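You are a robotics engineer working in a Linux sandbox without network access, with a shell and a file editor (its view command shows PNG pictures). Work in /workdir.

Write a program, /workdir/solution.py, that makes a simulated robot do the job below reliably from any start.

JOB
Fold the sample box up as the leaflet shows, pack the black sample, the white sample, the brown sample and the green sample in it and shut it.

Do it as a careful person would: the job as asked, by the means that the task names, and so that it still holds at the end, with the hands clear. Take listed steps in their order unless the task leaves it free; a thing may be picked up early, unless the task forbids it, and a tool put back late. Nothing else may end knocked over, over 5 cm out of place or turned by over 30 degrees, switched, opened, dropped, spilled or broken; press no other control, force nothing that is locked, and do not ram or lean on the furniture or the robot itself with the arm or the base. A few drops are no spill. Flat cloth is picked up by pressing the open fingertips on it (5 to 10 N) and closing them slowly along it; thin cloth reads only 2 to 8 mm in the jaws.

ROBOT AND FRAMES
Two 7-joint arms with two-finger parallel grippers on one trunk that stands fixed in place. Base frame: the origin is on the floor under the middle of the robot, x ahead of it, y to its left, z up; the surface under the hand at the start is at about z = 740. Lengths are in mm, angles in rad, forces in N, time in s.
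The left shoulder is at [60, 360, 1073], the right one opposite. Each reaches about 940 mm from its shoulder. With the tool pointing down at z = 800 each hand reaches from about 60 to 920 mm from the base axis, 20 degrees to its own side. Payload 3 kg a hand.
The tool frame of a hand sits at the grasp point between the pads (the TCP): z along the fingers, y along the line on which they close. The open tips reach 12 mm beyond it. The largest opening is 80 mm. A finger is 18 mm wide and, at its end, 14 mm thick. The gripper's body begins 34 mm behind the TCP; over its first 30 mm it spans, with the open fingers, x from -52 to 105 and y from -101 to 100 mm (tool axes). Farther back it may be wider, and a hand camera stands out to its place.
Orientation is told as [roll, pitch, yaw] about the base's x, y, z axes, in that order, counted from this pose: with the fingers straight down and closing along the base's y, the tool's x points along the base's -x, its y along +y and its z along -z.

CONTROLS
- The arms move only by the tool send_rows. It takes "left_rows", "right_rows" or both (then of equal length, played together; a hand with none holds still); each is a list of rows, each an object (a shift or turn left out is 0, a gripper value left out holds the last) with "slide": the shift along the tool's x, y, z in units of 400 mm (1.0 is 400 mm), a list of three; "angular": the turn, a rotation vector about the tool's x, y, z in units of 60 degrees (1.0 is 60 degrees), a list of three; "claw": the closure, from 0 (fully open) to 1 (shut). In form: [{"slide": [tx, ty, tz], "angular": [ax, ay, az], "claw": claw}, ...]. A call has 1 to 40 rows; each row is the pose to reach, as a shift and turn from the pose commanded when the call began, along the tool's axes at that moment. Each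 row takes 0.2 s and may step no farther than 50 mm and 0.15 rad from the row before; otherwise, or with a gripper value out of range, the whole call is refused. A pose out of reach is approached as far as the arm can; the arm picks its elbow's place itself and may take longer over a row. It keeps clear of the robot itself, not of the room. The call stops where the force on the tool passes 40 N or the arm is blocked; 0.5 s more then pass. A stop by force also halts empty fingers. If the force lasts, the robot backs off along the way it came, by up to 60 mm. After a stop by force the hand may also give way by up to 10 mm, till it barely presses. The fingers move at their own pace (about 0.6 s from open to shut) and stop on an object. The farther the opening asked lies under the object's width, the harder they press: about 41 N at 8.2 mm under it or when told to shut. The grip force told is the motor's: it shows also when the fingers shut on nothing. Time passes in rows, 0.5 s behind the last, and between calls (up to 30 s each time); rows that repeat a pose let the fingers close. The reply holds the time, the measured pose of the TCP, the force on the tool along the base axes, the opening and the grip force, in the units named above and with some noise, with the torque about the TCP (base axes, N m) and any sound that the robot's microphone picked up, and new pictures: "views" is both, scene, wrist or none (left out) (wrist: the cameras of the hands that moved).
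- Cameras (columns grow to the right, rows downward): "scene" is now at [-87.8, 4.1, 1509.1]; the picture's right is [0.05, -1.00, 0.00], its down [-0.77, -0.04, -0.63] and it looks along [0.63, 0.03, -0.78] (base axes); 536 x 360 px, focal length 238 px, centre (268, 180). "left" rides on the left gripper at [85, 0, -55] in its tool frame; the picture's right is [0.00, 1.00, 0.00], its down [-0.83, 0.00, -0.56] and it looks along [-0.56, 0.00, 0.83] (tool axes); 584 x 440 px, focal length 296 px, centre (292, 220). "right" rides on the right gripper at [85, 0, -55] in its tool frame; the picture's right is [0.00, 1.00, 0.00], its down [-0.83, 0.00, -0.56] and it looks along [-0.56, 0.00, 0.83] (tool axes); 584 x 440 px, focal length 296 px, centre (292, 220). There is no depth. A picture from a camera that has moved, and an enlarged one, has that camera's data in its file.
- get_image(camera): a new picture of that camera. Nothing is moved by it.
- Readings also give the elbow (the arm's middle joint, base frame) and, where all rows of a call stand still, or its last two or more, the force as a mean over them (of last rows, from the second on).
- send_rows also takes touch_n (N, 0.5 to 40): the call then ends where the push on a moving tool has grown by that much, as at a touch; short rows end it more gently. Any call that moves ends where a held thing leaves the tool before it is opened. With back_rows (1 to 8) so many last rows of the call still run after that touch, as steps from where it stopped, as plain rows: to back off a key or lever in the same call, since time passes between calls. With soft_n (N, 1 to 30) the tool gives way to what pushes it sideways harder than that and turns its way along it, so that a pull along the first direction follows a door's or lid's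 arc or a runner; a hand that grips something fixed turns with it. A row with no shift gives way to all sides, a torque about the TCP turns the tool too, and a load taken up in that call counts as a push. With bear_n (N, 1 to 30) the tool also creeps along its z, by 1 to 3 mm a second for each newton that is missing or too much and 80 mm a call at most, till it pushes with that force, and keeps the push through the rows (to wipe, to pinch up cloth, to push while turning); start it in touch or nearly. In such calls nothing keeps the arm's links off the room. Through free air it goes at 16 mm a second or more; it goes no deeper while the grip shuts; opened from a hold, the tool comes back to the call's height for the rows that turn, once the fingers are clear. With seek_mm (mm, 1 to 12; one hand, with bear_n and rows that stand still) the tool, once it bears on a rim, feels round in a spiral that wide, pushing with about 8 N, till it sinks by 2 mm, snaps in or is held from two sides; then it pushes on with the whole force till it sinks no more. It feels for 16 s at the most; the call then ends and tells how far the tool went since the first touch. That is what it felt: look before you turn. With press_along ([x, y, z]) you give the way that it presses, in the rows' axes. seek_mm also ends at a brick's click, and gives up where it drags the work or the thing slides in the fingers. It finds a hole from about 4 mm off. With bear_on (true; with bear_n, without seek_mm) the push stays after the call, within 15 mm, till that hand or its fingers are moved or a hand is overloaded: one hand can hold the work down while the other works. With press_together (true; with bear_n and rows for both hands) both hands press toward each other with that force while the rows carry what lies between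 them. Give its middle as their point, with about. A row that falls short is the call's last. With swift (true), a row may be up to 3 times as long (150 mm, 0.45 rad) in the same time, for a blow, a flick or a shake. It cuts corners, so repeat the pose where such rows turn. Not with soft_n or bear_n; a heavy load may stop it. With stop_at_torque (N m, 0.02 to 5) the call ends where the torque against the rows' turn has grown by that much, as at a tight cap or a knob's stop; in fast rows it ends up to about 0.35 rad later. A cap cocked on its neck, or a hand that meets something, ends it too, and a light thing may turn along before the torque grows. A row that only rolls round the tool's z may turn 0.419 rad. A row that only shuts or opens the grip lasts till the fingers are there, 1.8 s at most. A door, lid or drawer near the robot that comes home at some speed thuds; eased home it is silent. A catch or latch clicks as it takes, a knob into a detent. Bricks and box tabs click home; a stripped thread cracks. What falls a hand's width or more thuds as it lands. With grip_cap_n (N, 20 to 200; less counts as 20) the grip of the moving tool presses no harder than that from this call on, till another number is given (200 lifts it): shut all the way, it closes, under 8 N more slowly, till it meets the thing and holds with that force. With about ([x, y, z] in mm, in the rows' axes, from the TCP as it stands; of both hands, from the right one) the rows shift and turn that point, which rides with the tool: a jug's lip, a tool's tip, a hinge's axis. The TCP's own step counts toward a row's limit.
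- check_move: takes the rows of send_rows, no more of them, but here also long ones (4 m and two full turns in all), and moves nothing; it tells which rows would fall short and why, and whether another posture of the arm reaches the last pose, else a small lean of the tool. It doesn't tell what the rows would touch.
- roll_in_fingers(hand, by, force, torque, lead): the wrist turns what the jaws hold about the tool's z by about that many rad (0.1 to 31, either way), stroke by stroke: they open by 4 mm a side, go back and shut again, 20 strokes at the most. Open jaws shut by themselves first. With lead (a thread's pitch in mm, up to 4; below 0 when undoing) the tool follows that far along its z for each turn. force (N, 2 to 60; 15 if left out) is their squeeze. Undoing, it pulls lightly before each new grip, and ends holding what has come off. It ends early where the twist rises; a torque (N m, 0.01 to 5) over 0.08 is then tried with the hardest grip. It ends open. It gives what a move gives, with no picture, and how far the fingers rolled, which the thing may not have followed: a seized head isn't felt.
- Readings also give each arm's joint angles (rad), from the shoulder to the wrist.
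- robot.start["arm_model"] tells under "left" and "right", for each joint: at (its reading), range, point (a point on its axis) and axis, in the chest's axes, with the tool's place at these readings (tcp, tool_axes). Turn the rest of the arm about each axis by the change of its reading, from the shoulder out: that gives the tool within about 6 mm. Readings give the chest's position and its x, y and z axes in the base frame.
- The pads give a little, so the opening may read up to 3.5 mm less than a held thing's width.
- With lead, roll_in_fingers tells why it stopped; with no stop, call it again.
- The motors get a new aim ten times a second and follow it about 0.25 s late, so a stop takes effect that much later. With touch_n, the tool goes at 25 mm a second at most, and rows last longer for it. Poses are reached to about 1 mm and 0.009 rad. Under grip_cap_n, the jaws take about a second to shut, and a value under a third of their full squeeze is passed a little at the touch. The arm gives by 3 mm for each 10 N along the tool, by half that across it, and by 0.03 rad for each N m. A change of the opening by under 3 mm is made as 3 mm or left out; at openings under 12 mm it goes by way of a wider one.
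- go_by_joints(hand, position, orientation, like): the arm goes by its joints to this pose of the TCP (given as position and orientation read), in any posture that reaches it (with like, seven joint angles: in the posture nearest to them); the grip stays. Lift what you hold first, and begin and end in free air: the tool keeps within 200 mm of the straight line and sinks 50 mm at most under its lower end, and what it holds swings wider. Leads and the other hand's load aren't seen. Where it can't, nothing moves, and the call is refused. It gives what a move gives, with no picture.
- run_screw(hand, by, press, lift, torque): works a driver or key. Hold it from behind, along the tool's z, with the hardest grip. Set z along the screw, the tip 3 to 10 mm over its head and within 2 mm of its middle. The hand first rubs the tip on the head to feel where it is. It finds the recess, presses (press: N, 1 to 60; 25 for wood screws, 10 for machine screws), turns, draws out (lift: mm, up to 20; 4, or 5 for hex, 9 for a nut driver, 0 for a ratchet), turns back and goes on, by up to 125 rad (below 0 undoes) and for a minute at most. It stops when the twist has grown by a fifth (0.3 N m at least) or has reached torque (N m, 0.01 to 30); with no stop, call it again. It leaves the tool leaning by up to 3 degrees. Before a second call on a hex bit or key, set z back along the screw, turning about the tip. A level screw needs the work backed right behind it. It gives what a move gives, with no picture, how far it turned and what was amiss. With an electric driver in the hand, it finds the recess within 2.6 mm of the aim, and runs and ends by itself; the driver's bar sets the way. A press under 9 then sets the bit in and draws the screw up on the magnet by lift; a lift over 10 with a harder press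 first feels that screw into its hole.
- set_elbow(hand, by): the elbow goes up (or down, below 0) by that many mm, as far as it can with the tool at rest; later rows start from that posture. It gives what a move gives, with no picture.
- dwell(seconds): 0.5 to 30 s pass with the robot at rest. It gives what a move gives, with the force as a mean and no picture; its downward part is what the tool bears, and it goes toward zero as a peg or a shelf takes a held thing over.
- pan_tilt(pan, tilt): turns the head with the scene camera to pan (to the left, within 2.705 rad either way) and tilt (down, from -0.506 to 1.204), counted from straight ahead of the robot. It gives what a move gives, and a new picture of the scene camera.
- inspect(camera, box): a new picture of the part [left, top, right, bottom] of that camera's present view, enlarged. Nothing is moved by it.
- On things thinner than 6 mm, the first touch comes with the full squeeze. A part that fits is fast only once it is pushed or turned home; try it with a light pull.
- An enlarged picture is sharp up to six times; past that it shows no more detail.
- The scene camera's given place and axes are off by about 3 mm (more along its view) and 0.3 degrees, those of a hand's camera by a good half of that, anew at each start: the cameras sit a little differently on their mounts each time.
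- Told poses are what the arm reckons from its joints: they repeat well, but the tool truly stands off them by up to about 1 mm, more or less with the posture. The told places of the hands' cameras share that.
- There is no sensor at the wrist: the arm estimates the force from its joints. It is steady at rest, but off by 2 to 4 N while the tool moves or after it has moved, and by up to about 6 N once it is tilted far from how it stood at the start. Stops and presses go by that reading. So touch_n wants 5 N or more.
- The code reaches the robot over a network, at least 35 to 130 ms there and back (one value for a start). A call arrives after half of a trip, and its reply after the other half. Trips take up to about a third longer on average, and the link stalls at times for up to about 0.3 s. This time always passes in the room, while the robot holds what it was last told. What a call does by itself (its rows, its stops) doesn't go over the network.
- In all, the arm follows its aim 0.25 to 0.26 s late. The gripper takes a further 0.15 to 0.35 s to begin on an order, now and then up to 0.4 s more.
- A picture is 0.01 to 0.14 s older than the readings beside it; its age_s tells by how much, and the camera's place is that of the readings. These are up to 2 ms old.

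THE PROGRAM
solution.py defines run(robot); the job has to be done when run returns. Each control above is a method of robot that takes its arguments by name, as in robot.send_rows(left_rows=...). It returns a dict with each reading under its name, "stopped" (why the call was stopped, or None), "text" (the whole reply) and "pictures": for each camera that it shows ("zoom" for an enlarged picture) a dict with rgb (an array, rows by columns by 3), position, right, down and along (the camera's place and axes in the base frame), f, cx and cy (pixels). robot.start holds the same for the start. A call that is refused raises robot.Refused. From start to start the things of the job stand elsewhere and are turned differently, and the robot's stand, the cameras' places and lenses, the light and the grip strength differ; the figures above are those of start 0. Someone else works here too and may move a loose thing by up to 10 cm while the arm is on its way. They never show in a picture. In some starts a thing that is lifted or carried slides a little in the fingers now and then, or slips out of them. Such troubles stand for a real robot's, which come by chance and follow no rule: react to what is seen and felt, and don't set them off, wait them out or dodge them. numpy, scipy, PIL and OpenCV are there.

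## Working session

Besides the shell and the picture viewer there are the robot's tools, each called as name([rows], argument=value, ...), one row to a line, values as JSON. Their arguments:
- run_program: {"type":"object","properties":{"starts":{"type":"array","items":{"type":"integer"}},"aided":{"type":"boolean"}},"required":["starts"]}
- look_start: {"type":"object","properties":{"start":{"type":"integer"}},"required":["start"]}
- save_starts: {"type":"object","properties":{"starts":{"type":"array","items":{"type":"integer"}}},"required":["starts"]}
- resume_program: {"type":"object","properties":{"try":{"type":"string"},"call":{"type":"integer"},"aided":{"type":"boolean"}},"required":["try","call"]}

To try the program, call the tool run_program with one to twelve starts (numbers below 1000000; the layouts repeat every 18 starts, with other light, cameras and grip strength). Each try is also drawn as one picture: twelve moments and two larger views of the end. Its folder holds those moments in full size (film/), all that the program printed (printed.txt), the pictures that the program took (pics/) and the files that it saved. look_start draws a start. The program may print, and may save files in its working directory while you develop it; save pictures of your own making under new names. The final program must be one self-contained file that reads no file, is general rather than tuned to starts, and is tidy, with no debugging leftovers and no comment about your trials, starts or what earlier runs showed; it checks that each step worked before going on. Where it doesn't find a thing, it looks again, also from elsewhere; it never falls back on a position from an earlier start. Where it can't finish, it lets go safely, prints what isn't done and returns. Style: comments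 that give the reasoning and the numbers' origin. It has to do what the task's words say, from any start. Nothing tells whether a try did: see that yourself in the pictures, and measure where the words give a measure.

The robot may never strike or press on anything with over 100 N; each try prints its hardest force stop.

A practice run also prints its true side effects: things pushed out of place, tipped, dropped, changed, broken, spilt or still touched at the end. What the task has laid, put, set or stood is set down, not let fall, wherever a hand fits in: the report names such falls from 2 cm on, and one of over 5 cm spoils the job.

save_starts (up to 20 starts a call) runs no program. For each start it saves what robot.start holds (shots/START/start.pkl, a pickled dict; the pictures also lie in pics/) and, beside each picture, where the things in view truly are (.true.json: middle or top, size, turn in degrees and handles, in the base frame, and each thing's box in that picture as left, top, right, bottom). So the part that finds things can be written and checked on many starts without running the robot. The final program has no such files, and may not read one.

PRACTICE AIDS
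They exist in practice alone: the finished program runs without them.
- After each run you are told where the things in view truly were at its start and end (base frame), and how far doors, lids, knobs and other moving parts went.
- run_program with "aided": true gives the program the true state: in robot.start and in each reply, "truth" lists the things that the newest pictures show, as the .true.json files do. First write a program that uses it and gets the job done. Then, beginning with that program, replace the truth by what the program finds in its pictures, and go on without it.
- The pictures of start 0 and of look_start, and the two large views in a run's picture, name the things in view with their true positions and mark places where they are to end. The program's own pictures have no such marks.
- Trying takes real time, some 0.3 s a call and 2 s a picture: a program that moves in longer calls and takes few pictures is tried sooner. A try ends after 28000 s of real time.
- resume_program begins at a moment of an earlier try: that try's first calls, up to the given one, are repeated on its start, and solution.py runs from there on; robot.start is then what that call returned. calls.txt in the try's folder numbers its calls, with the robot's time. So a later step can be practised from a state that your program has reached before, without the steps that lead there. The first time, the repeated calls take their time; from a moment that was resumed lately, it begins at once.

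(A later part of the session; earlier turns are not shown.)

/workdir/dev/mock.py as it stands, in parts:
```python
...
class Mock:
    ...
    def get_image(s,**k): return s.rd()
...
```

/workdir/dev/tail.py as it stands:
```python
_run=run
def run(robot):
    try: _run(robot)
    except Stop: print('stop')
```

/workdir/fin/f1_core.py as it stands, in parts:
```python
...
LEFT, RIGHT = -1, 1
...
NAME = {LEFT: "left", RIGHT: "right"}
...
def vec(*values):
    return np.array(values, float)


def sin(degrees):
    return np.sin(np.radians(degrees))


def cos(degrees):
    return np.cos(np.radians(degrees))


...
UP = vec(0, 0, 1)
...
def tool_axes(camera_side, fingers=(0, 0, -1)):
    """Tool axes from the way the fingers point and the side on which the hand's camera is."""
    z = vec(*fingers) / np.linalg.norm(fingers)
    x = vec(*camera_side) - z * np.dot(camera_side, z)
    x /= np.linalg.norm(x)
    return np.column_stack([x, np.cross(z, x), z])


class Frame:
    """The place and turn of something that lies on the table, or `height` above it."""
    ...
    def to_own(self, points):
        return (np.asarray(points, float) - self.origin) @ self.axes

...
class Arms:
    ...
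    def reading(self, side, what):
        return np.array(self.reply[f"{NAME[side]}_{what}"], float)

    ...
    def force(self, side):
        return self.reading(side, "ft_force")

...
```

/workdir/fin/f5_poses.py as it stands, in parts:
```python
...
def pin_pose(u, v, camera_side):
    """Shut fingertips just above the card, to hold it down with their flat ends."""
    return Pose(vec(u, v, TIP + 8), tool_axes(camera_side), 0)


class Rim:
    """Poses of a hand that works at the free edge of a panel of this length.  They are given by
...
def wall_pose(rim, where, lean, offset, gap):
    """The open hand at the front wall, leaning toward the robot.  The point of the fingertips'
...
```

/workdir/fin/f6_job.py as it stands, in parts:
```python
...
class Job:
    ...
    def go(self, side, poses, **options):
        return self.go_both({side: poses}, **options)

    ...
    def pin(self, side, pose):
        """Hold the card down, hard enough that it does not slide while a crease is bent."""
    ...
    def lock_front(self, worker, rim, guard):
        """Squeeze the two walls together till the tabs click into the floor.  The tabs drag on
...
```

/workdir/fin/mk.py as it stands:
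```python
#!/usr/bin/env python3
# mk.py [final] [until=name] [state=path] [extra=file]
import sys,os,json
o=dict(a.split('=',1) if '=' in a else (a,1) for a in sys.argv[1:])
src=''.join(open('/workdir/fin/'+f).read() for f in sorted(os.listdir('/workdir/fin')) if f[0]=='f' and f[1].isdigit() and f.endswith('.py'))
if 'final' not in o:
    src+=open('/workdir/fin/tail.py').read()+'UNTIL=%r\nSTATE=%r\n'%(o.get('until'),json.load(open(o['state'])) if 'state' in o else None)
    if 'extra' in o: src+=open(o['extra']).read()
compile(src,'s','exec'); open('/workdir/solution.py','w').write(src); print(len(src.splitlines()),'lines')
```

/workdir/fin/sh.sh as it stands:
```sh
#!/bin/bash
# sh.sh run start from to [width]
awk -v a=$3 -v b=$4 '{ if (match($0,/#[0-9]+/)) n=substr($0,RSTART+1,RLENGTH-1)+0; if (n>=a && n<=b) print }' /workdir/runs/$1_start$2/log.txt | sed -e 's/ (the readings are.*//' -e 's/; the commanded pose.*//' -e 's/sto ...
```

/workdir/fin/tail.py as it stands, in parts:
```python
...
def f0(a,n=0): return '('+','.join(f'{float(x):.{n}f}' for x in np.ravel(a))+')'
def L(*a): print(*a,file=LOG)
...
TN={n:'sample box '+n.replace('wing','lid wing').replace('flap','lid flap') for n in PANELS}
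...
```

```bash
cd /workdir/fin; ./sh.sh 085 62 278 600 175 | sed -e 's/{grip_cap_n: 200}//' -e 's/{touch_n: 32}//' | grep -vE " 2 +(\{[^}]*\} )? ?L\(.*w(9|10)\.[0-9] *$" | cut -c1-180 | head -120; echo; for s in 54 55 56 57 58 59 60 61 63 64 65; do f=../runs/085_start$s/log.txt; n=$(grep -E "^STEP.* front wall " $f | tail -1 | sed 's/STEP #\([0-9]*\).*/\1/'); echo "== $s"; awk -v a=$n '{ if (match($0,/#[0-9]+/)) n=substr($0,RSTART+1,RLENGTH-1)+0; if (n>=a && n<=a+70) print }' $f | grep -A3 -E "LOOK.*fw 74" | sed -e 's/.*err/err/' -e 's/, ls.*//' -e "s/{'touch_n': 32}//" -e 's/send_//' -e 's/pin.*//' -e 's/  */ /g' | tr '\n' ' '; echo; done
```

```text
 LOOK #278 p59 share (0.77) (590.2,216.0,-114.1) err (1.2,-0.0,-0.1) fw 50/52, wt nan/39, iw nan/72, ls 81/86, lfe 88/88, lbe 86/84, rs 84/84, rfe 89/89, rbe 87/86
 AROUND p61 leaflet (716,594,-74) (710,597,-75) board (492,-44,102) edge (288,100,0) samples bl(607,-26,-78) wh(530,-39,-85) br(453,-51,-82) gr(376,-64,-76) (1,1,1,2)
STEP #281 t=466 front wall [left, right] room 22
  #282 473 22  L(-24.6,-211.7,89.7) F(-0,1,0) w40.0 R(58.0,41.9,89.4) F(-1,-1,1) w0.0  
 LOOK #285 p64 share (0.79) (590.4,215.6,-113.9) err (1.4,-0.4,0.1) fw 50/52, wt nan/39, iw nan/72, ls 81/86, lfe 88/88, lbe 86/84, rs 84/84, rfe 89/89, rbe 87/86
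  #286 474 2  R(58.2,42.5,60.6) F(1,-2,2) w0.0  
  #287 477 9 {touch_n: 12} R(57.4,42.2,19.2) F(1,-2,2) w0.0  
  #288 479 6  R(57.0,42.5,15.2) F(3,-2,6) w0.0  
  #289 480 7 {bear_n: 28, bear_on: True} R(56.0,42.9,14.6) F(11,-6,27) w0.0  
  #290 482 2  L(-24.2,-212.1,61.9) F(-0,0,0) w40.0 pin27  
  #291 484 9 {touch_n: 12} L(-24.4,-212.4,20.6) F(0,1,-1) w40.0 pin28  
  #292 492 40  L(-24.4,-89.5,48.8) F(0,-1,-0) w40.0 pin27  
  #293 493 2  L(-24.0,-81.2,49.4) F(0,-3,0) w40.2 pin27  
 LOOK #295 p66 share (0.82) (592.4,217.7,-113.9) err (1.4,-0.3,0.1) fw 74/76, wt nan/39, iw nan/72, ls 81/86, lfe 88/88, lbe 86/84, rs 84/84, rfe 89/90, rbe 87/86
  #296 495 3  L(-24.7,-77.7,46.2) F(0,-4,1) w32.5 pin27  
  #297 496 3  L(-24.8,-75.1,40.1) F(1,-3,0) w32.5 pin28  
  #298 499 7  L(-24.7,-63.7,33.6) F(-1,-1,1) w38.2 pin28  
  #299 501 4  L(-24.0,-66.4,28.8) F(-0,-2,2) w30.5 pin27  
  #300 503 3  L(-24.4,-67.9,25.7) F(-0,-1,2) w27.8 pin28  
  #301 504 3  L(-24.3,-69.2,24.3) F(-0,1,2) w24.5 pin28 STOP row 3 (left hand): the held thing left the tool
  #302 504 1  L(-24.2,-70.5,23.9) F(-0,5,-1) w24.5 pin28  
  #303 506 4  R(59.4,41.8,20.6) F(0,-3,0) w0.0  
  #304 507 2  R(58.3,41.6,17.4) F(1,-2,0) w0.0  
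  #369 574 4  L(-23.9,-78.5,25.5) F(1,-0,0) w30.2  
  #370 576 5  L(-23.7,-78.2,111.5) F(-1,-0,-2) w30.0  
PRINT #370 Trouble with the front wall: the tabs did not click
  #371 577 1  L(-24.0,-78.3,131.3) F(0,0,-0) w30.0  
  #372 579 6  R(58.9,41.8,130.9) F(1,-2,1) w0.0  
  #373 584 22  L(-234.3,-313.1,191.3) F(-0,-1,-1) w0.0 R(790.7,141.6,187.7) F(0,-2,3) w0.0  
 LOOK #374 p67 share (0.79) (587.7,224.0,-114.4) err (0.7,0.0,-0.4) fw 50/52, wt nan/39, iw nan/72, ls 81/86, lfe 88/88, lbe 86/84, rs 84/84, rfe 89/88, rbe 87/86
 AROUND p69 leaflet (716,594,-74) (710,597,-75) board (492,-44,100) edge (288,100,0) samples bl(606,-26,-77) wh(531,-38,-86) br(453,-51,97) gr(376,-64,-76) (0,2,1,2)
STEP #377 t=584 front wall [left, right] room 21
  #378 589 22  L(-23.7,-212.4,91.6) F(-1,1,0) w40.0 R(58.4,41.1,90.6) F(2,-2,1) w0.0  
 LOOK #381 p72 share (0.77) (587.3,223.7,-114.1) err (0.3,-0.3,-0.1) fw 50/52, wt nan/39, iw nan/72, ls 81/86, lfe 88/88, lbe 86/84, rs 84/84, rfe 89/88, rbe 87/86
  #382 591 2  R(58.5,41.4,62.7) F(2,-2,3) w0.0  
  #383 593 9 {touch_n: 12} R(58.4,41.6,20.0) F(0,-2,3) w0.0  
  #384 595 6  R(58.5,42.3,15.2) F(2,-3,6) w0.0  
  #385 596 2  R(58.3,42.4,15.1) F(3,-3,9) w0.0  
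  #386 598 7 {bear_n: 28, bear_on: True} R(57.0,42.6,14.7) F(10,-5,28) w0.0  
  #387 599 2  L(-23.8,-212.9,63.3) F(-0,0,-0) w40.0 pin28  
  #388 601 9 {touch_n: 12} L(-23.7,-213.4,21.2) F(-1,-1,-1) w40.0 pin27  
  #389 610 40  L(-23.9,-90.2,49.7) F(0,-2,-1) w40.0 pin27  
  #390 611 2  L(-23.4,-82.0,51.1) F(1,-4,1) w40.2 pin26  
 LOOK #392 p74 share (0.75) (589.8,225.8,-114.4) err (1.8,-0.2,-0.4) fw 74/74, wt nan/39, iw nan/72, ls 81/86, lfe 88/88, lbe 86/84, rs 84/84, rfe 89/88, rbe 87/86
  #393 612 3  L(-23.4,-77.9,47.6) F(2,-3,1) w32.5 pin29  
  #394 614 3  L(-23.9,-76.1,41.8) F(-0,-5,2) w32.0 pin28  
  #395 616 7  L(-23.9,-64.6,33.7) F(-1,-2,-1) w38.2 pin28  
  #396 618 4  L(-24.2,-67.2,32.4) F(1,-3,-3) w31.0 pin27 STOP row 3 (left hand): the held thing left the tool
  #397 619 2  L(-24.5,-67.7,29.3) F(-0,-3,1) w32.5 pin27  
  #398 620 3  L(-24.1,-69.6,26.7) F(-2,-1,-1) w28.2 pin28 STOP row 3 (left hand): the held thing left the tool
  #399 621 1  L(-24.1,-69.5,26.7) F(-0,-3,2) w28.2 pin27  
  #400 622 3  L(-24.1,-71.7,25.0) F(1,1,-0) w25.2 pin27 STOP row 3 (left hand): the held thing left the tool
  #401 623 1  L(-24.0,-71.5,24.8) F(-0,1,1) w25.0 pin27  
  #402 624 4  R(61.3,40.4,21.8) F(1,-1,2) w0.0  
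  #403 626 2  R(58.2,42.3,16.8) F(-0,-2,2) w0.0  
  #468 694 4  L(-23.8,-78.3,25.4) F(0,-0,1) w30.2  
  #469 695 5  L(-24.9,-78.7,110.5) F(-1,-0,-2) w30.0  
PRINT #469 Trouble with the front wall: the tabs did not click
  #470 696 1  L(-24.4,-78.0,131.2) F(-1,-0,-1) w30.0  
  #471 698 6  R(57.8,42.0,130.3) F(1,-2,0) w0.0  
  #472 704 22  L(-227.5,-309.1,191.7) F(-0,1,-2) w0.0 R(792.6,149.6,191.9) F(0,-1,0) w0.0  
  #473 705 go_by  {hand: left} L(-225.2,-311.5,190.0) F(1,1,-1) w0.0 R(792.7,149.6,191.9) F(1,-1,0) w0.0  
 LOOK #474 p75 share (0.77) (585.2,230.6,-115.2) err (1.2,-0.4,-0.2) fw 50/52, wt nan/39, iw nan/72, ls 81/86, lfe 88/88, lbe 86/84, rs 84/84, rfe 89/88, rbe 87/86
 AROUND p77 leaflet (716,594,-74) (710,597,-75) board (492,-44,100) edge (288,100,0) samples bl(607,-26,-78) wh(530,-38,-88) br(453,-51,-83) gr(376,-64,-76) (1,2,1,2)
STEP #477 t=705 front wall [left, right] room 20
  #478 712 22  L(-24.8,-213.1,90.7) F(-1,1,-1) w40.0 R(57.0,42.6,90.7) F(0,-2,2) w0.0  
 LOOK #481 p80 share (0.78) (584.9,230.3,-115.0) err (0.9,-0.7,0.0) fw 50/52, wt nan/39, iw nan/72, ls 81/86, lfe 88/88, lbe 86/84, rs 84/84, rfe 89/88, rbe 87/85
  #482 713 2  R(58.0,42.2,62.0) F(0,-1,1) w0.0  
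  #483 715 9 {touch_n: 12} R(57.4,42.4,20.9) F(1,-1,2) w0.0  
  #484 717 7  R(57.4,42.8,15.0) F(3,-2,8) w0.0  
  #485 719 7 {bear_n: 28, bear_on: True} R(56.2,42.8,14.8) F(9,-5,28) w0.0  
  #486 720 2  L(-24.3,-212.5,62.6) F(-0,-0,-1) w40.0 pin27  
  #487 723 9 {touch_n: 12} L(-23.5,-212.9,20.7) F(-0,-0,-1) w40.0 pin28  
  #488 732 40  L(-25.1,-90.1,49.7) F(1,-2,0) w40.0 pin27  
  #489 733 2  L(-25.5,-81.7,50.2) F(0,-5,-1) w40.2 pin27  
 LOOK #491 p82 share (0.81) (587.2,232.2,-115.2) err (1.2,-0.8,-0.2) fw 74/75, wt nan/39, iw nan/72, ls 81/86, lfe 88/88, lbe 86/84, rs 84/84, rfe 89/88, rbe 87/85
  #492 734 3  L(-25.3,-77.9,46.4) F(1,-6,2) w32.5 pin28  
  #493 736 3  L(-25.8,-75.8,40.9) F(-0,-5,2) w32.2 pin28  
  #494 738 7  L(-25.2,-64.5,33.9) F(-1,-5,-2) w42.0 pin28  
  #495 740 4  L(-25.4,-67.2,32.5) F(0,-8,8) w37.5 pin28  
  #496 742 3  L(-25.6,-67.6,29.7) F(-0,-2,9) w36.5 pin28  
  #497 743 3  L(-25.3,-67.8,29.2) F(-0,2,8) w36.2 pin28  
  #498 745 4  R(60.4,41.4,22.6) F(2,-2,2) w0.0  
  #499 746 2  R(57.5,42.3,17.4) F(2,-3,4) w0.0  
  #500 747 2  L(-25.6,-68.2,26.5) F(-0,-4,4) w34.8  
  #501 748 2  L(-25.4,-68.1,27.7) F(-0,-1,4) w35.2  
  #502 749 2  L(-25.4,-66.6,26.6) F(0,-3,3) w34.5  
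  #503 750 2  L(-25.3,-66.1,25.2) F(-1,-1,0) w33.5  
  #504 751 2  L(-25.2,-67.1,25.5) F(0,1,-0) w33.8  
  #505 752 2  L(-24.8,-67.8,26.4) F(3,2,0) w34.5  
  #506 752 2  L(-25.6,-66.3,25.5) F(1,-1,-1) w33.8  
  #507 754 2  L(-25.1,-67.0,24.3) F(-0,-1,-1) w32.8  
  #508 755 2  L(-25.2,-67.6,25.3) F(-0,1,-1) w33.2  
  #509 756 2  L(-25.1,-68.1,26.2) F(-1,2,-0) w34.0  
  #510 757 2  L(-26.4,-66.9,26.0) F(-0,0,1) w33.5  
  #511 758 2  L(-25.5,-66.3,24.4) F(-0,0,0) w32.8  
  #512 759 2  L(-25.0,-67.3,25.1) F(-0,3,-0) w33.0  
  #513 760 2  L(-24.9,-68.5,26.0) F(1,4,-1) w33.8  
  #514 761 2  L(-24.5,-67.5,25.2) F(-1,0,-1) w33.2  
  #515 762 2  L(-24.5,-66.9,24.5) F(0,0,-1) w32.5  
  #516 764 2  L(-24.8,-67.7,25.6) F(2,2,-1) w33.0  
  #517 765 2  L(-25.0,-68.3,26.1) F(3,2,-2) w33.8  
  #518 766 2  L(-26.0,-67.3,26.0) F(0,1,-0) w33.2  
  #519 767 2  L(-25.3,-66.9,25.4) F(-1,-1,-1) w32.5  
  #520 768 2  L(-25.2,-67.8,25.3) F(-1,2,0) w33.0  
  #521 769 2  L(-25.0,-68.5,26.6) F(-1,3,1) w33.8  
  #522 770 2  L(-25.8,-67.3,26.2) F(-0,-0,-0) w33.5  
  #523 771 2  L(-25.5,-66.7,25.4) F(-1,-1,-0) w32.5  
  #524 772 2  L(-25.3,-68.0,25.7) F(-0,2,-0) w33.0  
  #525 773 2  L(-25.1,-68.3,26.4) F(0,2,-1) w33.5  
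  #526 774 2  L(-25.3,-67.1,26.3) F(-1,-1,-0) w33.2  
  #527 775 2  L(-25.2,-67.2,25.2) F(0,0,-1) w32.5  
  #528 776 2  L(-25.1,-68.3,25.3) F(1,2,-1) w33.0  
  #529 777 2  L(-25.1,-68.8,26.8) F(0,1,-1) w33.5  
  #530 778 2  L(-25.2,-67.4,26.4) F(-1,0,-2) w33.2  
  #531 779 2  L(-25.3,-67.3,25.5) F(-0,1,-1) w32.5  
  #532 780 4  L(-25.7,-66.4,24.8) F(0,0,-1) w33.0  
  #533 783 5  L(-23.8,-67.0,106.4) F(4,8,-18) w36.5  
PRINT #533 Trouble with the front wall: the tabs did not click
  #534 783 1  L(-22.9,-67.4,125.7) F(6,7,-20) w37.0  

== 54
err (-0.1,-0.9,0.3) fw 74/88, wt nan/72, iw nan/10  #244 478 3 L(-23.4,-79.9,46.7) F(2,-1,8) w32.5   #245 479 3 L(-23.7,-78.1,40.6) F(2,0,7) w32.5   #246 481 7 L(-23.8,-65.5,35.2) F(0,1,6) w38.0  
== 55
err (-0.6,-0.0,-0.4) fw 74/71, wt nan/61, iw nan/10  #247 457 9 L(-24.6,-79.4,48.2) F(-2,-0,8) w32.9   #248 458 3 L(-24.5,-76.7,42.1) F(0,-1,6) w32.6   #249 461 7 L(-24.3,-65.3,35.9) F(-1,-1,6) w38.6  
== 56
err (2.5,0.6,-0.5) fw 74/74, wt nan/58, iw nan/10  #201 370 9 R(24.7,-78.3,47.9) F(1,0,9) w33.2   #202 371 3 R(24.6,-76.1,42.0) F(0,0,7) w32.5   #203 374 7 R(24.1,-65.2,35.3) F(-3,1,4) w38.8  
== 57
err (-0.7,-2.2,1.0) fw 74/70, wt nan/63, iw nan/10  #198 380 9 L(-24.2,-77.0,47.7) F(-2,2,9) w32.9   #199 382 3 L(-24.0,-75.3,41.7) F(-2,1,7) w32.5   #200 384 7 L(-23.8,-63.4,35.5) F(1,2,5) w38.1  
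== 58
err (1.2,1.6,-0.3) fw 74/71, wt nan/62, iw nan/10  #226 402 9 L(-23.9,-77.6,48.2) F(-0,0,8) w32.8   #227 404 3 L(-23.9,-75.8,42.7) F(-2,-3,9) w32.5   #228 406 7 L(-23.9,-64.0,34.9) F(-0,-0,5) w39.0  
== 59
err (-0.2,-1.7,0.0) fw 74/75, wt nan/57, iw nan/10  #194 362 9 L(-23.9,-77.2,48.8) F(-1,1,8) w33.0   #195 363 3 L(-23.9,-76.3,43.4) F(-0,-2,8) w32.5   #196 365 7 L(-23.5,-64.2,36.3) F(-1,1,4) w39.2  
== 60
err (0.1,-1.0,0.2) fw 74/76, wt nan/56, iw nan/10  #187 375 9 L(-24.3,-77.2,49.5) F(-1,-2,12) w33.6   #188 376 3 L(-23.8,-76.1,44.6) F(-3,-6,14) w32.7   #189 379 7 L(-23.5,-65.0,34.3) F(-1,-2,4) w38.4  
== 61
err (-0.1,-0.3,0.7) fw 74/73, wt nan/58, iw nan/10  #193 378 9 R(23.7,-78.2,49.8) F(-4,1,7) w32.7   #194 379 3 R(24.0,-75.8,43.5) F(-3,1,6) w32.7   #195 381 7 R(24.6,-64.5,37.1) F(-1,1,6) w38.0  
== 63
err (-0.4,0.7,-0.1) fw 74/73, wt nan/60, iw nan/10  #221 393 9 R(24.1,-77.8,48.7) F(-3,-1,9) w33.2   #222 394 3 R(23.9,-76.9,42.2) F(1,-3,9) w32.3   #223 396 7 R(23.8,-65.4,34.4) F(-0,-5,5) w36.5  
== 64
err (0.7,-1.0,-0.2) fw 74/75, wt nan/56, iw nan/10  #203 380 9 R(23.4,-77.6,49.6) F(-3,-1,8) w33.8   #204 382 3 R(23.6,-75.8,42.0) F(-1,0,4) w32.5   #205 385 7 R(23.7,-64.2,36.7) F(-2,-0,4) w38.9  
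== 65
err (0.6,-1.8,-0.5) fw 74/75, wt nan/57, iw nan/10  #195 371 9 L(-24.1,-77.1,48.3) F(-1,-1,12) w33.5   #196 373 3 L(-24.0,-76.5,42.0) F(-1,-3,8) w32.2   #197 375 7 L(-23.4,-64.8,34.9) F(3,-2,5) w38.7  
```

```bash
cd /workdir/fin; ./sh.sh 085 62 183 191 110; ls ../runs/085_start62/state_1* ../runs/080_start53/state_1* ../runs/085_start60/state_1*; grep -c . ../runs/085_start62/calls.txt; sed -n 195,199p ../runs/085_start62/calls.txt; ./sh.sh 085 60 171 177 110;  ./sh.sh 085 60 184 196 150; ls xs
```

```text
  #183 352 7 {bear_n: 28, bear_on: True} R(56.0,41.7,14.8) F(11,-6,27) w0.0  
  #184 353 3  L(-24.3,-185.9,63.5) F(0,-1,-1) w40.0 pin28  
  #185 356 9 {touch_n: 12} L(-24.3,-185.7,20.3) F(1,-0,-0) w40.0 pin29  
  #186 358 6  L(-23.8,-185.8,15.1) F(0,0,2) w40.0 pin28  
  #187 359 6  L(-24.1,-213.8,14.6) F(-1,1,-2) w40.0 pin28  
  #188 360 1  L(-24.1,-211.6,13.5) F(-1,1,-2) w40.0 pin27  
  #189 361 1  L(-24.5,-207.7,13.1) F(-1,-0,-1) w40.0 pin28  
  #190 362 3  L(-24.7,-205.9,13.2) F(-3,-9,2) w38.8 pin27  
  #191 365 12 {touch_n: 32} L(-24.7,-188.5,64.1) F(-3,-5,0) w39.5 pin28  
../runs/080_start53/state_128.json
../runs/080_start53/state_161.json
../runs/085_start60/state_131.json
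../runs/085_start60/state_161.json
../runs/085_start62/state_104.json
../runs/085_start62/state_141.json
../runs/085_start62/state_173.json
541
195 375.6 s send_rows
196 375.7 s inspect
197 375.7 s get_image
198 378.2 s send_rows
199 379.4 s send_rows
  #171 347 7 {bear_n: 28, bear_on: True} R(56.9,42.4,14.8) F(5,-8,27) w0.0  
  #172 348 3  L(-23.5,-186.2,62.1) F(-0,-0,1) w39.9 pin29  
  #173 351 9 {touch_n: 12} L(-23.5,-186.5,19.0) F(0,-0,-0) w39.9 pin29  
  #174 353 6  L(-23.5,-186.1,15.0) F(-1,-3,5) w39.6 pin28  
  #175 354 6  L(-24.1,-214.8,13.4) F(-1,-0,1) w39.9 pin28  
  #176 355 1  L(-23.9,-210.8,12.7) F(-1,-0,-0) w39.9 pin28  
  #177 356 1  L(-23.3,-207.8,12.9) F(-0,-1,0) w39.9 pin28  
  #184 372 38 {touch_n: 32} L(-23.7,-95.9,60.6) F(-1,-2,2) w40.2 pin28  
 LOOK #186 p55 share (0.92) (575.1,157.0,-96.8) err (0.1,-1.0,0.2) fw 74/76, wt nan/56, iw nan/10, ls 83/83, lfe 87/87, lbe 87/87, rs 84/83, rfe 85/87
  #187 375 9 {touch_n: 32} L(-24.3,-77.2,49.5) F(-1,-2,12) w33.6 pin28  
  #188 376 3 {touch_n: 32} L(-23.8,-76.1,44.6) F(-3,-6,14) w32.7 pin28  
  #189 379 7 {touch_n: 32} L(-23.5,-65.0,34.3) F(-1,-2,4) w38.4 pin28  
  #190 381 4 {touch_n: 32} L(-24.1,-66.0,30.8) F(-1,2,1) w33.6 pin28 STOP row 4 (left hand): the held thing left the tool
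  #191 382 1 {touch_n: 32} L(-23.8,-66.6,29.5) F(-1,2,3) w33.0 pin28  
  #192 384 3 {touch_n: 32} L(-23.7,-68.8,26.6) F(0,3,4) w29.4 pin28  
  #193 385 3 {touch_n: 32} L(-24.1,-70.3,25.6) F(-1,3,4) w25.2 pin28  
  #194 387 4  R(59.6,38.8,21.7) F(-1,-2,1) w0.0  
  #195 388 2  R(57.8,41.6,17.5) F(-1,-4,1) w0.0  
  #196 389 2 {grip_cap_n: 200} L(-24.4,-72.3,25.1) F(-0,-0,3) w20.7  
hover.py
letgo.py
lidbusy.py
lidchk.py
reach.py
retry.py
trace.py
wipe.py
x1.py
x2.py
```

```bash
cd /workdir/fin; cat > xs/desc_base.py <<'E'
def CUSTOM(job,P):
    E=job.eyes; E.box=Frame(*BOX); worker=WORKER; job.arms.pressing.add(-worker)
    rim=Rim((worker*24,-81.5),(0,-1),90.8,(worker,0,0),40); rim.hinge[2]=DZ
    for where,lean,opening,hold in WAY:
        job.go(worker,[wall_pose(rim,where,lean,-opening/2,opening)],step=5,touch_n=32,hold=hold)
        P.get_image(camera=NAME[-worker]); t=lambda n:P.truth.get(TN[n],{}).get('now',np.nan)
        b=P.truth['sample box']; a=job.arms; w=job.where(worker)
        L('X',where,lean,opening,'| fw %.0f wt %.0f iw %.0f'%(t('front wall'),t('wall top'),t('inner wall')),'boxv %.1f'%E.box.to_own(b['centre'])[1],'vz',f0(w[1:],1),'F',f0((a.force(worker)@E.box.axes)[1:]),'w%.1f g%.0f'%(a.opening(worker),a.reading(worker,'finger_force')))
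    if LOCK:
        away=vec(-worker*sin(35),cos(35),0); pin=pin_pose(-worker*58,42,away)
        try: job.lock_front(worker,rim,pin._replace(axes=tool_axes(away,-sin(7)*away-cos(7)*UP))); L('X locked',P.n)
        except Trouble as e: L('X',e)
LOCK=False
TAILW=[((2.2,19.5),20,32,0),((2.2,19.5),10,35,0),((2.2,21.5),0,38,1),((2.2,16.8),0,33,2),((2.2,13.5),0,29,2),((2.2,12.2),0,25,2)]
CASES={62:((593.9,211.9,-113.3),LEFT,0.1),53:((463.4,26.5,-75.6),RIGHT,0.3),60:((575.1,157.0,-96.8),LEFT,0)}
E
cat > ex.sh <<'E'
#!/bin/bash
# ex.sh case 'WAY' 
declare -A S=([62]=085_start62/state_173 [53]=080_start53/state_161 [60]=085_start60/state_161)
(cat xs/desc_base.py; echo "BOX,WORKER,DZ=CASES[$1]"; echo "WAY=$2"; echo "$3") > xs/_e.py
./mk.py state=/workdir/runs/${S[$1]}.json extra=xs/_e.py
E
chmod +x ex.sh; ./ex.sh 62 "[((8,40),35,32,0),((5,39),35,32,0),((2.5,38),35,32,0),((2.5,35),35,32,0),((2.5,32),35,32,0),((2.5,29),35,32,0),((2.5,26),35,32,0),((2.2,21),30,32,1)]+TAILW"
```

```text
2140 lines
```

resume_program(try="085_start62", call=197, aided=true)

```text
start 62: the program ran to its end; ended at 396 s after 22 calls; force stops 1, the hardest at 49 N; side effects: none; picture: runs/086_start62/film.png
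truly, at the start (base frame, mm): sample box middle [525.0, 168.0, 741.0], turned -84.0 degrees; sample middle [606.0, -26.0, 762.0], turned 102.0 degrees; sample box inside top [527.0, 168.0, 743.0], turned -84.0 degrees; sample middle [529.0, -39.0, 762.0], turned 95.0 degrees; sample middle [452.0, -51.0, 762.0], turned 97.0 degrees; sample middle [374.0, -63.0, 762.0], turned 104.0 degrees; sample box left back ear middle [614.0, 301.0, 741.0], turned to 0.0 degrees (shut 90.0, open 0.0); sample box left lid wing middle [716.0, 302.0, 741.0], turned to 0.0 degrees (shut 90.0, open 0.0); sample box back wall middle [628.0, 179.0, 741.0], turned to -0.0 degrees (shut 90.0, open 0.0); sample box lid middle [725.0, 189.0, 741.0], turned to 0.0 degrees (shut 90.0, open 0.0); sample box left side middle [512.0, 290.0, 741.0], turned to 0.0 degrees (shut 90.0, open 0.0); sample box lid flap middle [818.0, 199.0, 741.0], turned to 0.0 degrees (shut 90.0, open 0.0); sample box right back ear middle [640.0, 57.0, 741.0], turned to 0.0 degrees (shut 90.0, open 0.0); sample box right lid wing middle [740.0, 77.0, 741.0], turned to 0.0 degrees (shut 90.0, open 0.0); sample box left front ear middle [407.0, 279.0, 741.0], turned to -0.0 degrees (shut 90.0, open 0.0); sample box front wall middle [422.0, 157.0, 741.0], turned to -0.0 degrees (shut 90.0, open 0.0)
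truly, at the end (base frame, mm): sample box middle [594.0, 214.0, 742.0], turned -113.0 degrees; sample middle [606.0, -26.0, 762.0], turned 102.0 degrees; sample box inside top [595.0, 213.0, 743.0], turned -113.0 degrees; sample middle [529.0, -39.0, 762.0], turned 95.0 degrees; sample middle [452.0, -51.0, 762.0], turned 97.0 degrees; sample middle [374.0, -63.0, 762.0], turned 104.0 degrees; box leaflet middle [710.0, 597.0, 873.0], turned -75.0 degrees; sample box inner wall middle [497.0, 256.0, 803.0], turned to 15.4 degrees (shut 90.0, open 0.0); sample box wall top middle [494.0, 257.0, 779.0], turned to 33.7 degrees (shut 90.0, open 0.0); sample box left side middle [635.0, 309.0, 763.0], turned to 84.8 degrees (shut 90.0, open 0.0); sample box right front ear middle [491.0, 175.0, 766.0], turned to 89.7 degrees (shut 90.0, open 0.0)
truly, parts that move: sample box left back ear turns from 90 (shut) to 0 (open) degrees: 0 at the start, -21.2 to 145.1 on the way, 84.1 at the end; sample box left lid wing turns from 90 (shut) to 0 (open) degrees: 0 at the start, 0 to 0.1 on the way, 0.1 at the end; sample box back wall turns from 90 (shut) to 0 (open) degrees: -0 at the start, -0.2 to -0 on the way, -0 at the end; sample box lid turns from 90 (shut) to 0 (open) degrees: 0 at the start, 0 to 0.1 on the way, 0 at the end; sample box left side turns from 90 (shut) to 0 (open) degrees: 0 at the start, 0 to 143.5 on the way, 84.8 at the end; sample box lid flap turns from 90 (shut) to 0 (open) degrees: 0 at the start, 0 to 0 on the way, 0 at the end; sample box right back ear turns from 90 (shut) to 0 (open) degrees: 0 at the start, -14.1 to 146 on the way, 85.8 at the end; sample box right lid wing turns from 90 (shut) to 0 (open) degrees: 0 at the start, 0 to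 0 on the way, 0 at the end
```

```bash
cd /workdir/fin; cat > xl.sh <<'E'
#!/bin/bash
grep -E "^(X|Trace|[A-Za-z]*Error|PRINT)" $(ls -d /workdir/runs/* | tail -1)/log.txt
E
chmod +x xl.sh; ./xl.sh
```

```text
X (8, 40) 35 32 | fw 89 wt 53 iw 9 boxv -1.8 vz (-83.4,59.6) F (-2,5) w32.2 g1
X (5, 39) 35 32 | fw 92 wt 54 iw 9 boxv -1.8 vz (-80.8,58.6) F (-2,5) w32.2 g1
X (2.5, 38) 35 32 | fw 92 wt 57 iw 9 boxv -1.8 vz (-79.1,57.2) F (-4,3) w32.0 g0
X (2.5, 35) 35 32 | fw 92 wt 59 iw 10 boxv -1.8 vz (-78.3,55.4) F (-4,7) w32.2 g0
X (2.5, 32) 35 32 | fw 92 wt 61 iw 12 boxv -1.8 vz (-78.1,53.7) F (-3,11) w32.5 g2
X (2.5, 29) 35 32 | fw 92 wt 62 iw 15 boxv -1.8 vz (-77.8,52.1) F (-3,15) w33.0 g4
X (2.5, 26) 35 32 | fw 92 wt 63 iw 20 boxv -1.8 vz (-78.0,50.5) F (-4,17) w33.2 g4
X (2.2, 21) 30 32 | fw 92 wt 60 iw 33 boxv -1.8 vz (-77.7,49.2) F (-10,30) w33.0 g4
PRINT stopped stopped in row 2 (left hand): the force on the tool passed its limit at 49 N (the readings are from after the stop); the commanded pose is now the measured one
```

```bash
cd /workdir/fin; ls; wc -l f*.py; grep -n "def \|^class " f6_job.py; cat ex.sh xl.sh; cat xs/desc_base.py
```

```text
collect.py
ed.py
ex.sh
f1_core.py
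f2_model.py
f3_vision.py
f4_plan.py
f5_poses.py
f6_job.py
lay.py
layouts.json
lg.sh
lint.py
mk.py
mock.py
off.py
old
sh.sh
smp.sh
t1.py
t10.py
t11.py
t12.py
t13.py
t14.py
t15.py
t2.py
t3.py
t4.py
t5.py
t6.py
t7.py
t8.py
t9.py
tail.py
xl.sh
xs
  272 f1_core.py
  143 f2_model.py
  335 f3_vision.py
  139 f4_plan.py
  142 f5_poses.py
  951 f6_job.py
 1982 total
9:class Eyes:
12:    def __init__(self, robot, arms):
20:    def as_view(self, reply, key, camera):
23:    def turn_head(self, pan, tilt):
26:    def from_hand(self, side):
29:    def zoom(self, points):
36:    def overview(self):
40:    def box_views(self, box, hands=()):
45:    def look(self, hands=(), scan=(), loose=(), within=(0, 140, 400)):
70:    def lid_print(self, view, lid):
78:    def find_blank(self):
89:    def look_around(self, colours):
119:    def home_of(self, colour):
125:    def sample_in(self, view, colour, near, reach, heights):
135:class Job:
141:    def __init__(self, robot):
150:    def go(self, side, poses, **options):
153:    def go_both(self, ways, **options):
157:    def go_freely(self, side, poses, step=5, newtons=12, **options):
161:    def where(self, side):
164:    def lag(self, side):
167:    def way_out(self, side, pose):
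187:    def ways_out(self, poses):
195:        def room(plan):
203:    def lift(self, side, height=HOVER):
208:    def park(self):
220:    def is_out(self, side):
223:    def unwind(self, side):
232:    def withdraw(self, sides):
244:    def take_posture(self, side):
256:    def come(self, poses):
265:    def lower(self, side, pose):
271:    def pin(self, side, pose):
285:    def get_ready(self):
304:    def calibrate(self):
327:    def viewpoint(self, yaw):
339:    def steps_left(self):
356:    def unpacked(self):
359:    def do(self):
382:    def let_go(self):
398:    def make_room(self):
416:    def room_at(self, step, box):
419:    def vet(self, choices, box):
428:    def arms_manage(self, step, box):
439:    def standing_sides(self):
442:    def slide(self, steps):
467:    def drag(self, hand, grip, way):
478:    def crease_step(self, name, worker, rim, pin, peak, seconds, aim, leeway):
481:        def work():
506:    def side_step(self, side, worker, v):
512:    def flap_step(self, worker):
518:    def wing_step(self, side):
524:    def seat(self, side, rim, newtons):
530:        def felt():
556:    def raise_rim(self, side, rim):
564:        def on_arc(angle, radius):
572:    def bend(self, side, rim, peak, seconds):
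586:    def ears_step(self, side):
592:        def look():
597:        def work():
623:    def bend_ear(self, side, end, start, peak):
630:    def right_up(self, side):
632:        def pose(u):
640:    def front_step(self, worker):
648:        def work():
661:    def raise_strip(self, side, rim):
672:            def on_arc(angle, radius):
683:    def roll_front(self, worker, rim):
689:        def pushing(where, lean=0):
692:        def astride(where, lean, opening):
695:        def push(poses, hold=0):
699:        def look(held, free):
736:    def lock_front(self, worker, rim, guard):
745:        def rock(lean):
772:    def pack_step(self, colour):
777:    def pack(self, colour):
796:    def locate(self, colour):
814:    def pick_up(self, colour, sample):
831:    def put_in(self, colour):
858:    def set_down(self, side, pose, lowest):
866:    def shut_step(self):
875:    def carry(self, states, **options):
879:    def shut(self):
889:    def swing_lid(self, wall, lid):
907:    def press_lid(self):
923:    def check_lid(self):
932:        def agreement(lid):
939:def run(robot):
#!/bin/bash
# ex.sh case 'WAY' 
declare -A S=([62]=085_start62/state_173 [53]=080_start53/state_161 [60]=085_start60/state_161)
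(cat xs/desc_base.py; echo "BOX,WORKER,DZ=CASES[$1]"; echo "WAY=$2"; echo "$3") > xs/_e.py
./mk.py state=/workdir/runs/${S[$1]}.json extra=xs/_e.py
#!/bin/bash
grep -E "^(X|Trace|[A-Za-z]*Error|PRINT)" $(ls -d /workdir/runs/* | tail -1)/log.txt
def CUSTOM(job,P):
    E=job.eyes; E.box=Frame(*BOX); worker=WORKER; job.arms.pressing.add(-worker)
    rim=Rim((worker*24,-81.5),(0,-1),90.8,(worker,0,0),40); rim.hinge[2]=DZ
    for where,lean,opening,hold in WAY:
        job.go(worker,[wall_pose(rim,where,lean,-opening/2,opening)],step=5,touch_n=32,hold=hold)
        P.get_image(camera=NAME[-worker]); t=lambda n:P.truth.get(TN[n],{}).get('now',np.nan)
        b=P.truth['sample box']; a=job.arms; w=job.where(worker)
        L('X',where,lean,opening,'| fw %.0f wt %.0f iw %.0f'%(t('front wall'),t('wall top'),t('inner wall')),'boxv %.1f'%E.box.to_own(b['centre'])[1],'vz',f0(w[1:],1),'F',f0((a.force(worker)@E.box.axes)[1:]),'w%.1f g%.0f'%(a.opening(worker),a.reading(worker,'finger_force')))
    if LOCK:
        away=vec(-worker*sin(35),cos(35),0); pin=pin_pose(-worker*58,42,away)
        try: job.lock_front(worker,rim,pin._replace(axes=tool_axes(away,-sin(7)*away-cos(7)*UP))); L('X locked',P.n)
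        except Trouble as e: L('X',e)
LOCK=False
TAILW=[((2.2,19.5),20,32,0),((2.2,19.5),10,35,0),((2.2,21.5),0,38,1),((2.2,16.8),0,33,2),((2.2,13.5),0,29,2),((2.2,12.2),0,25,2)]
CASES={62:((593.9,211.9,-113.3),LEFT,0.1),53:((463.4,26.5,-75.6),RIGHT,0.3),60:((575.1,157.0,-96.8),LEFT,0)}
```

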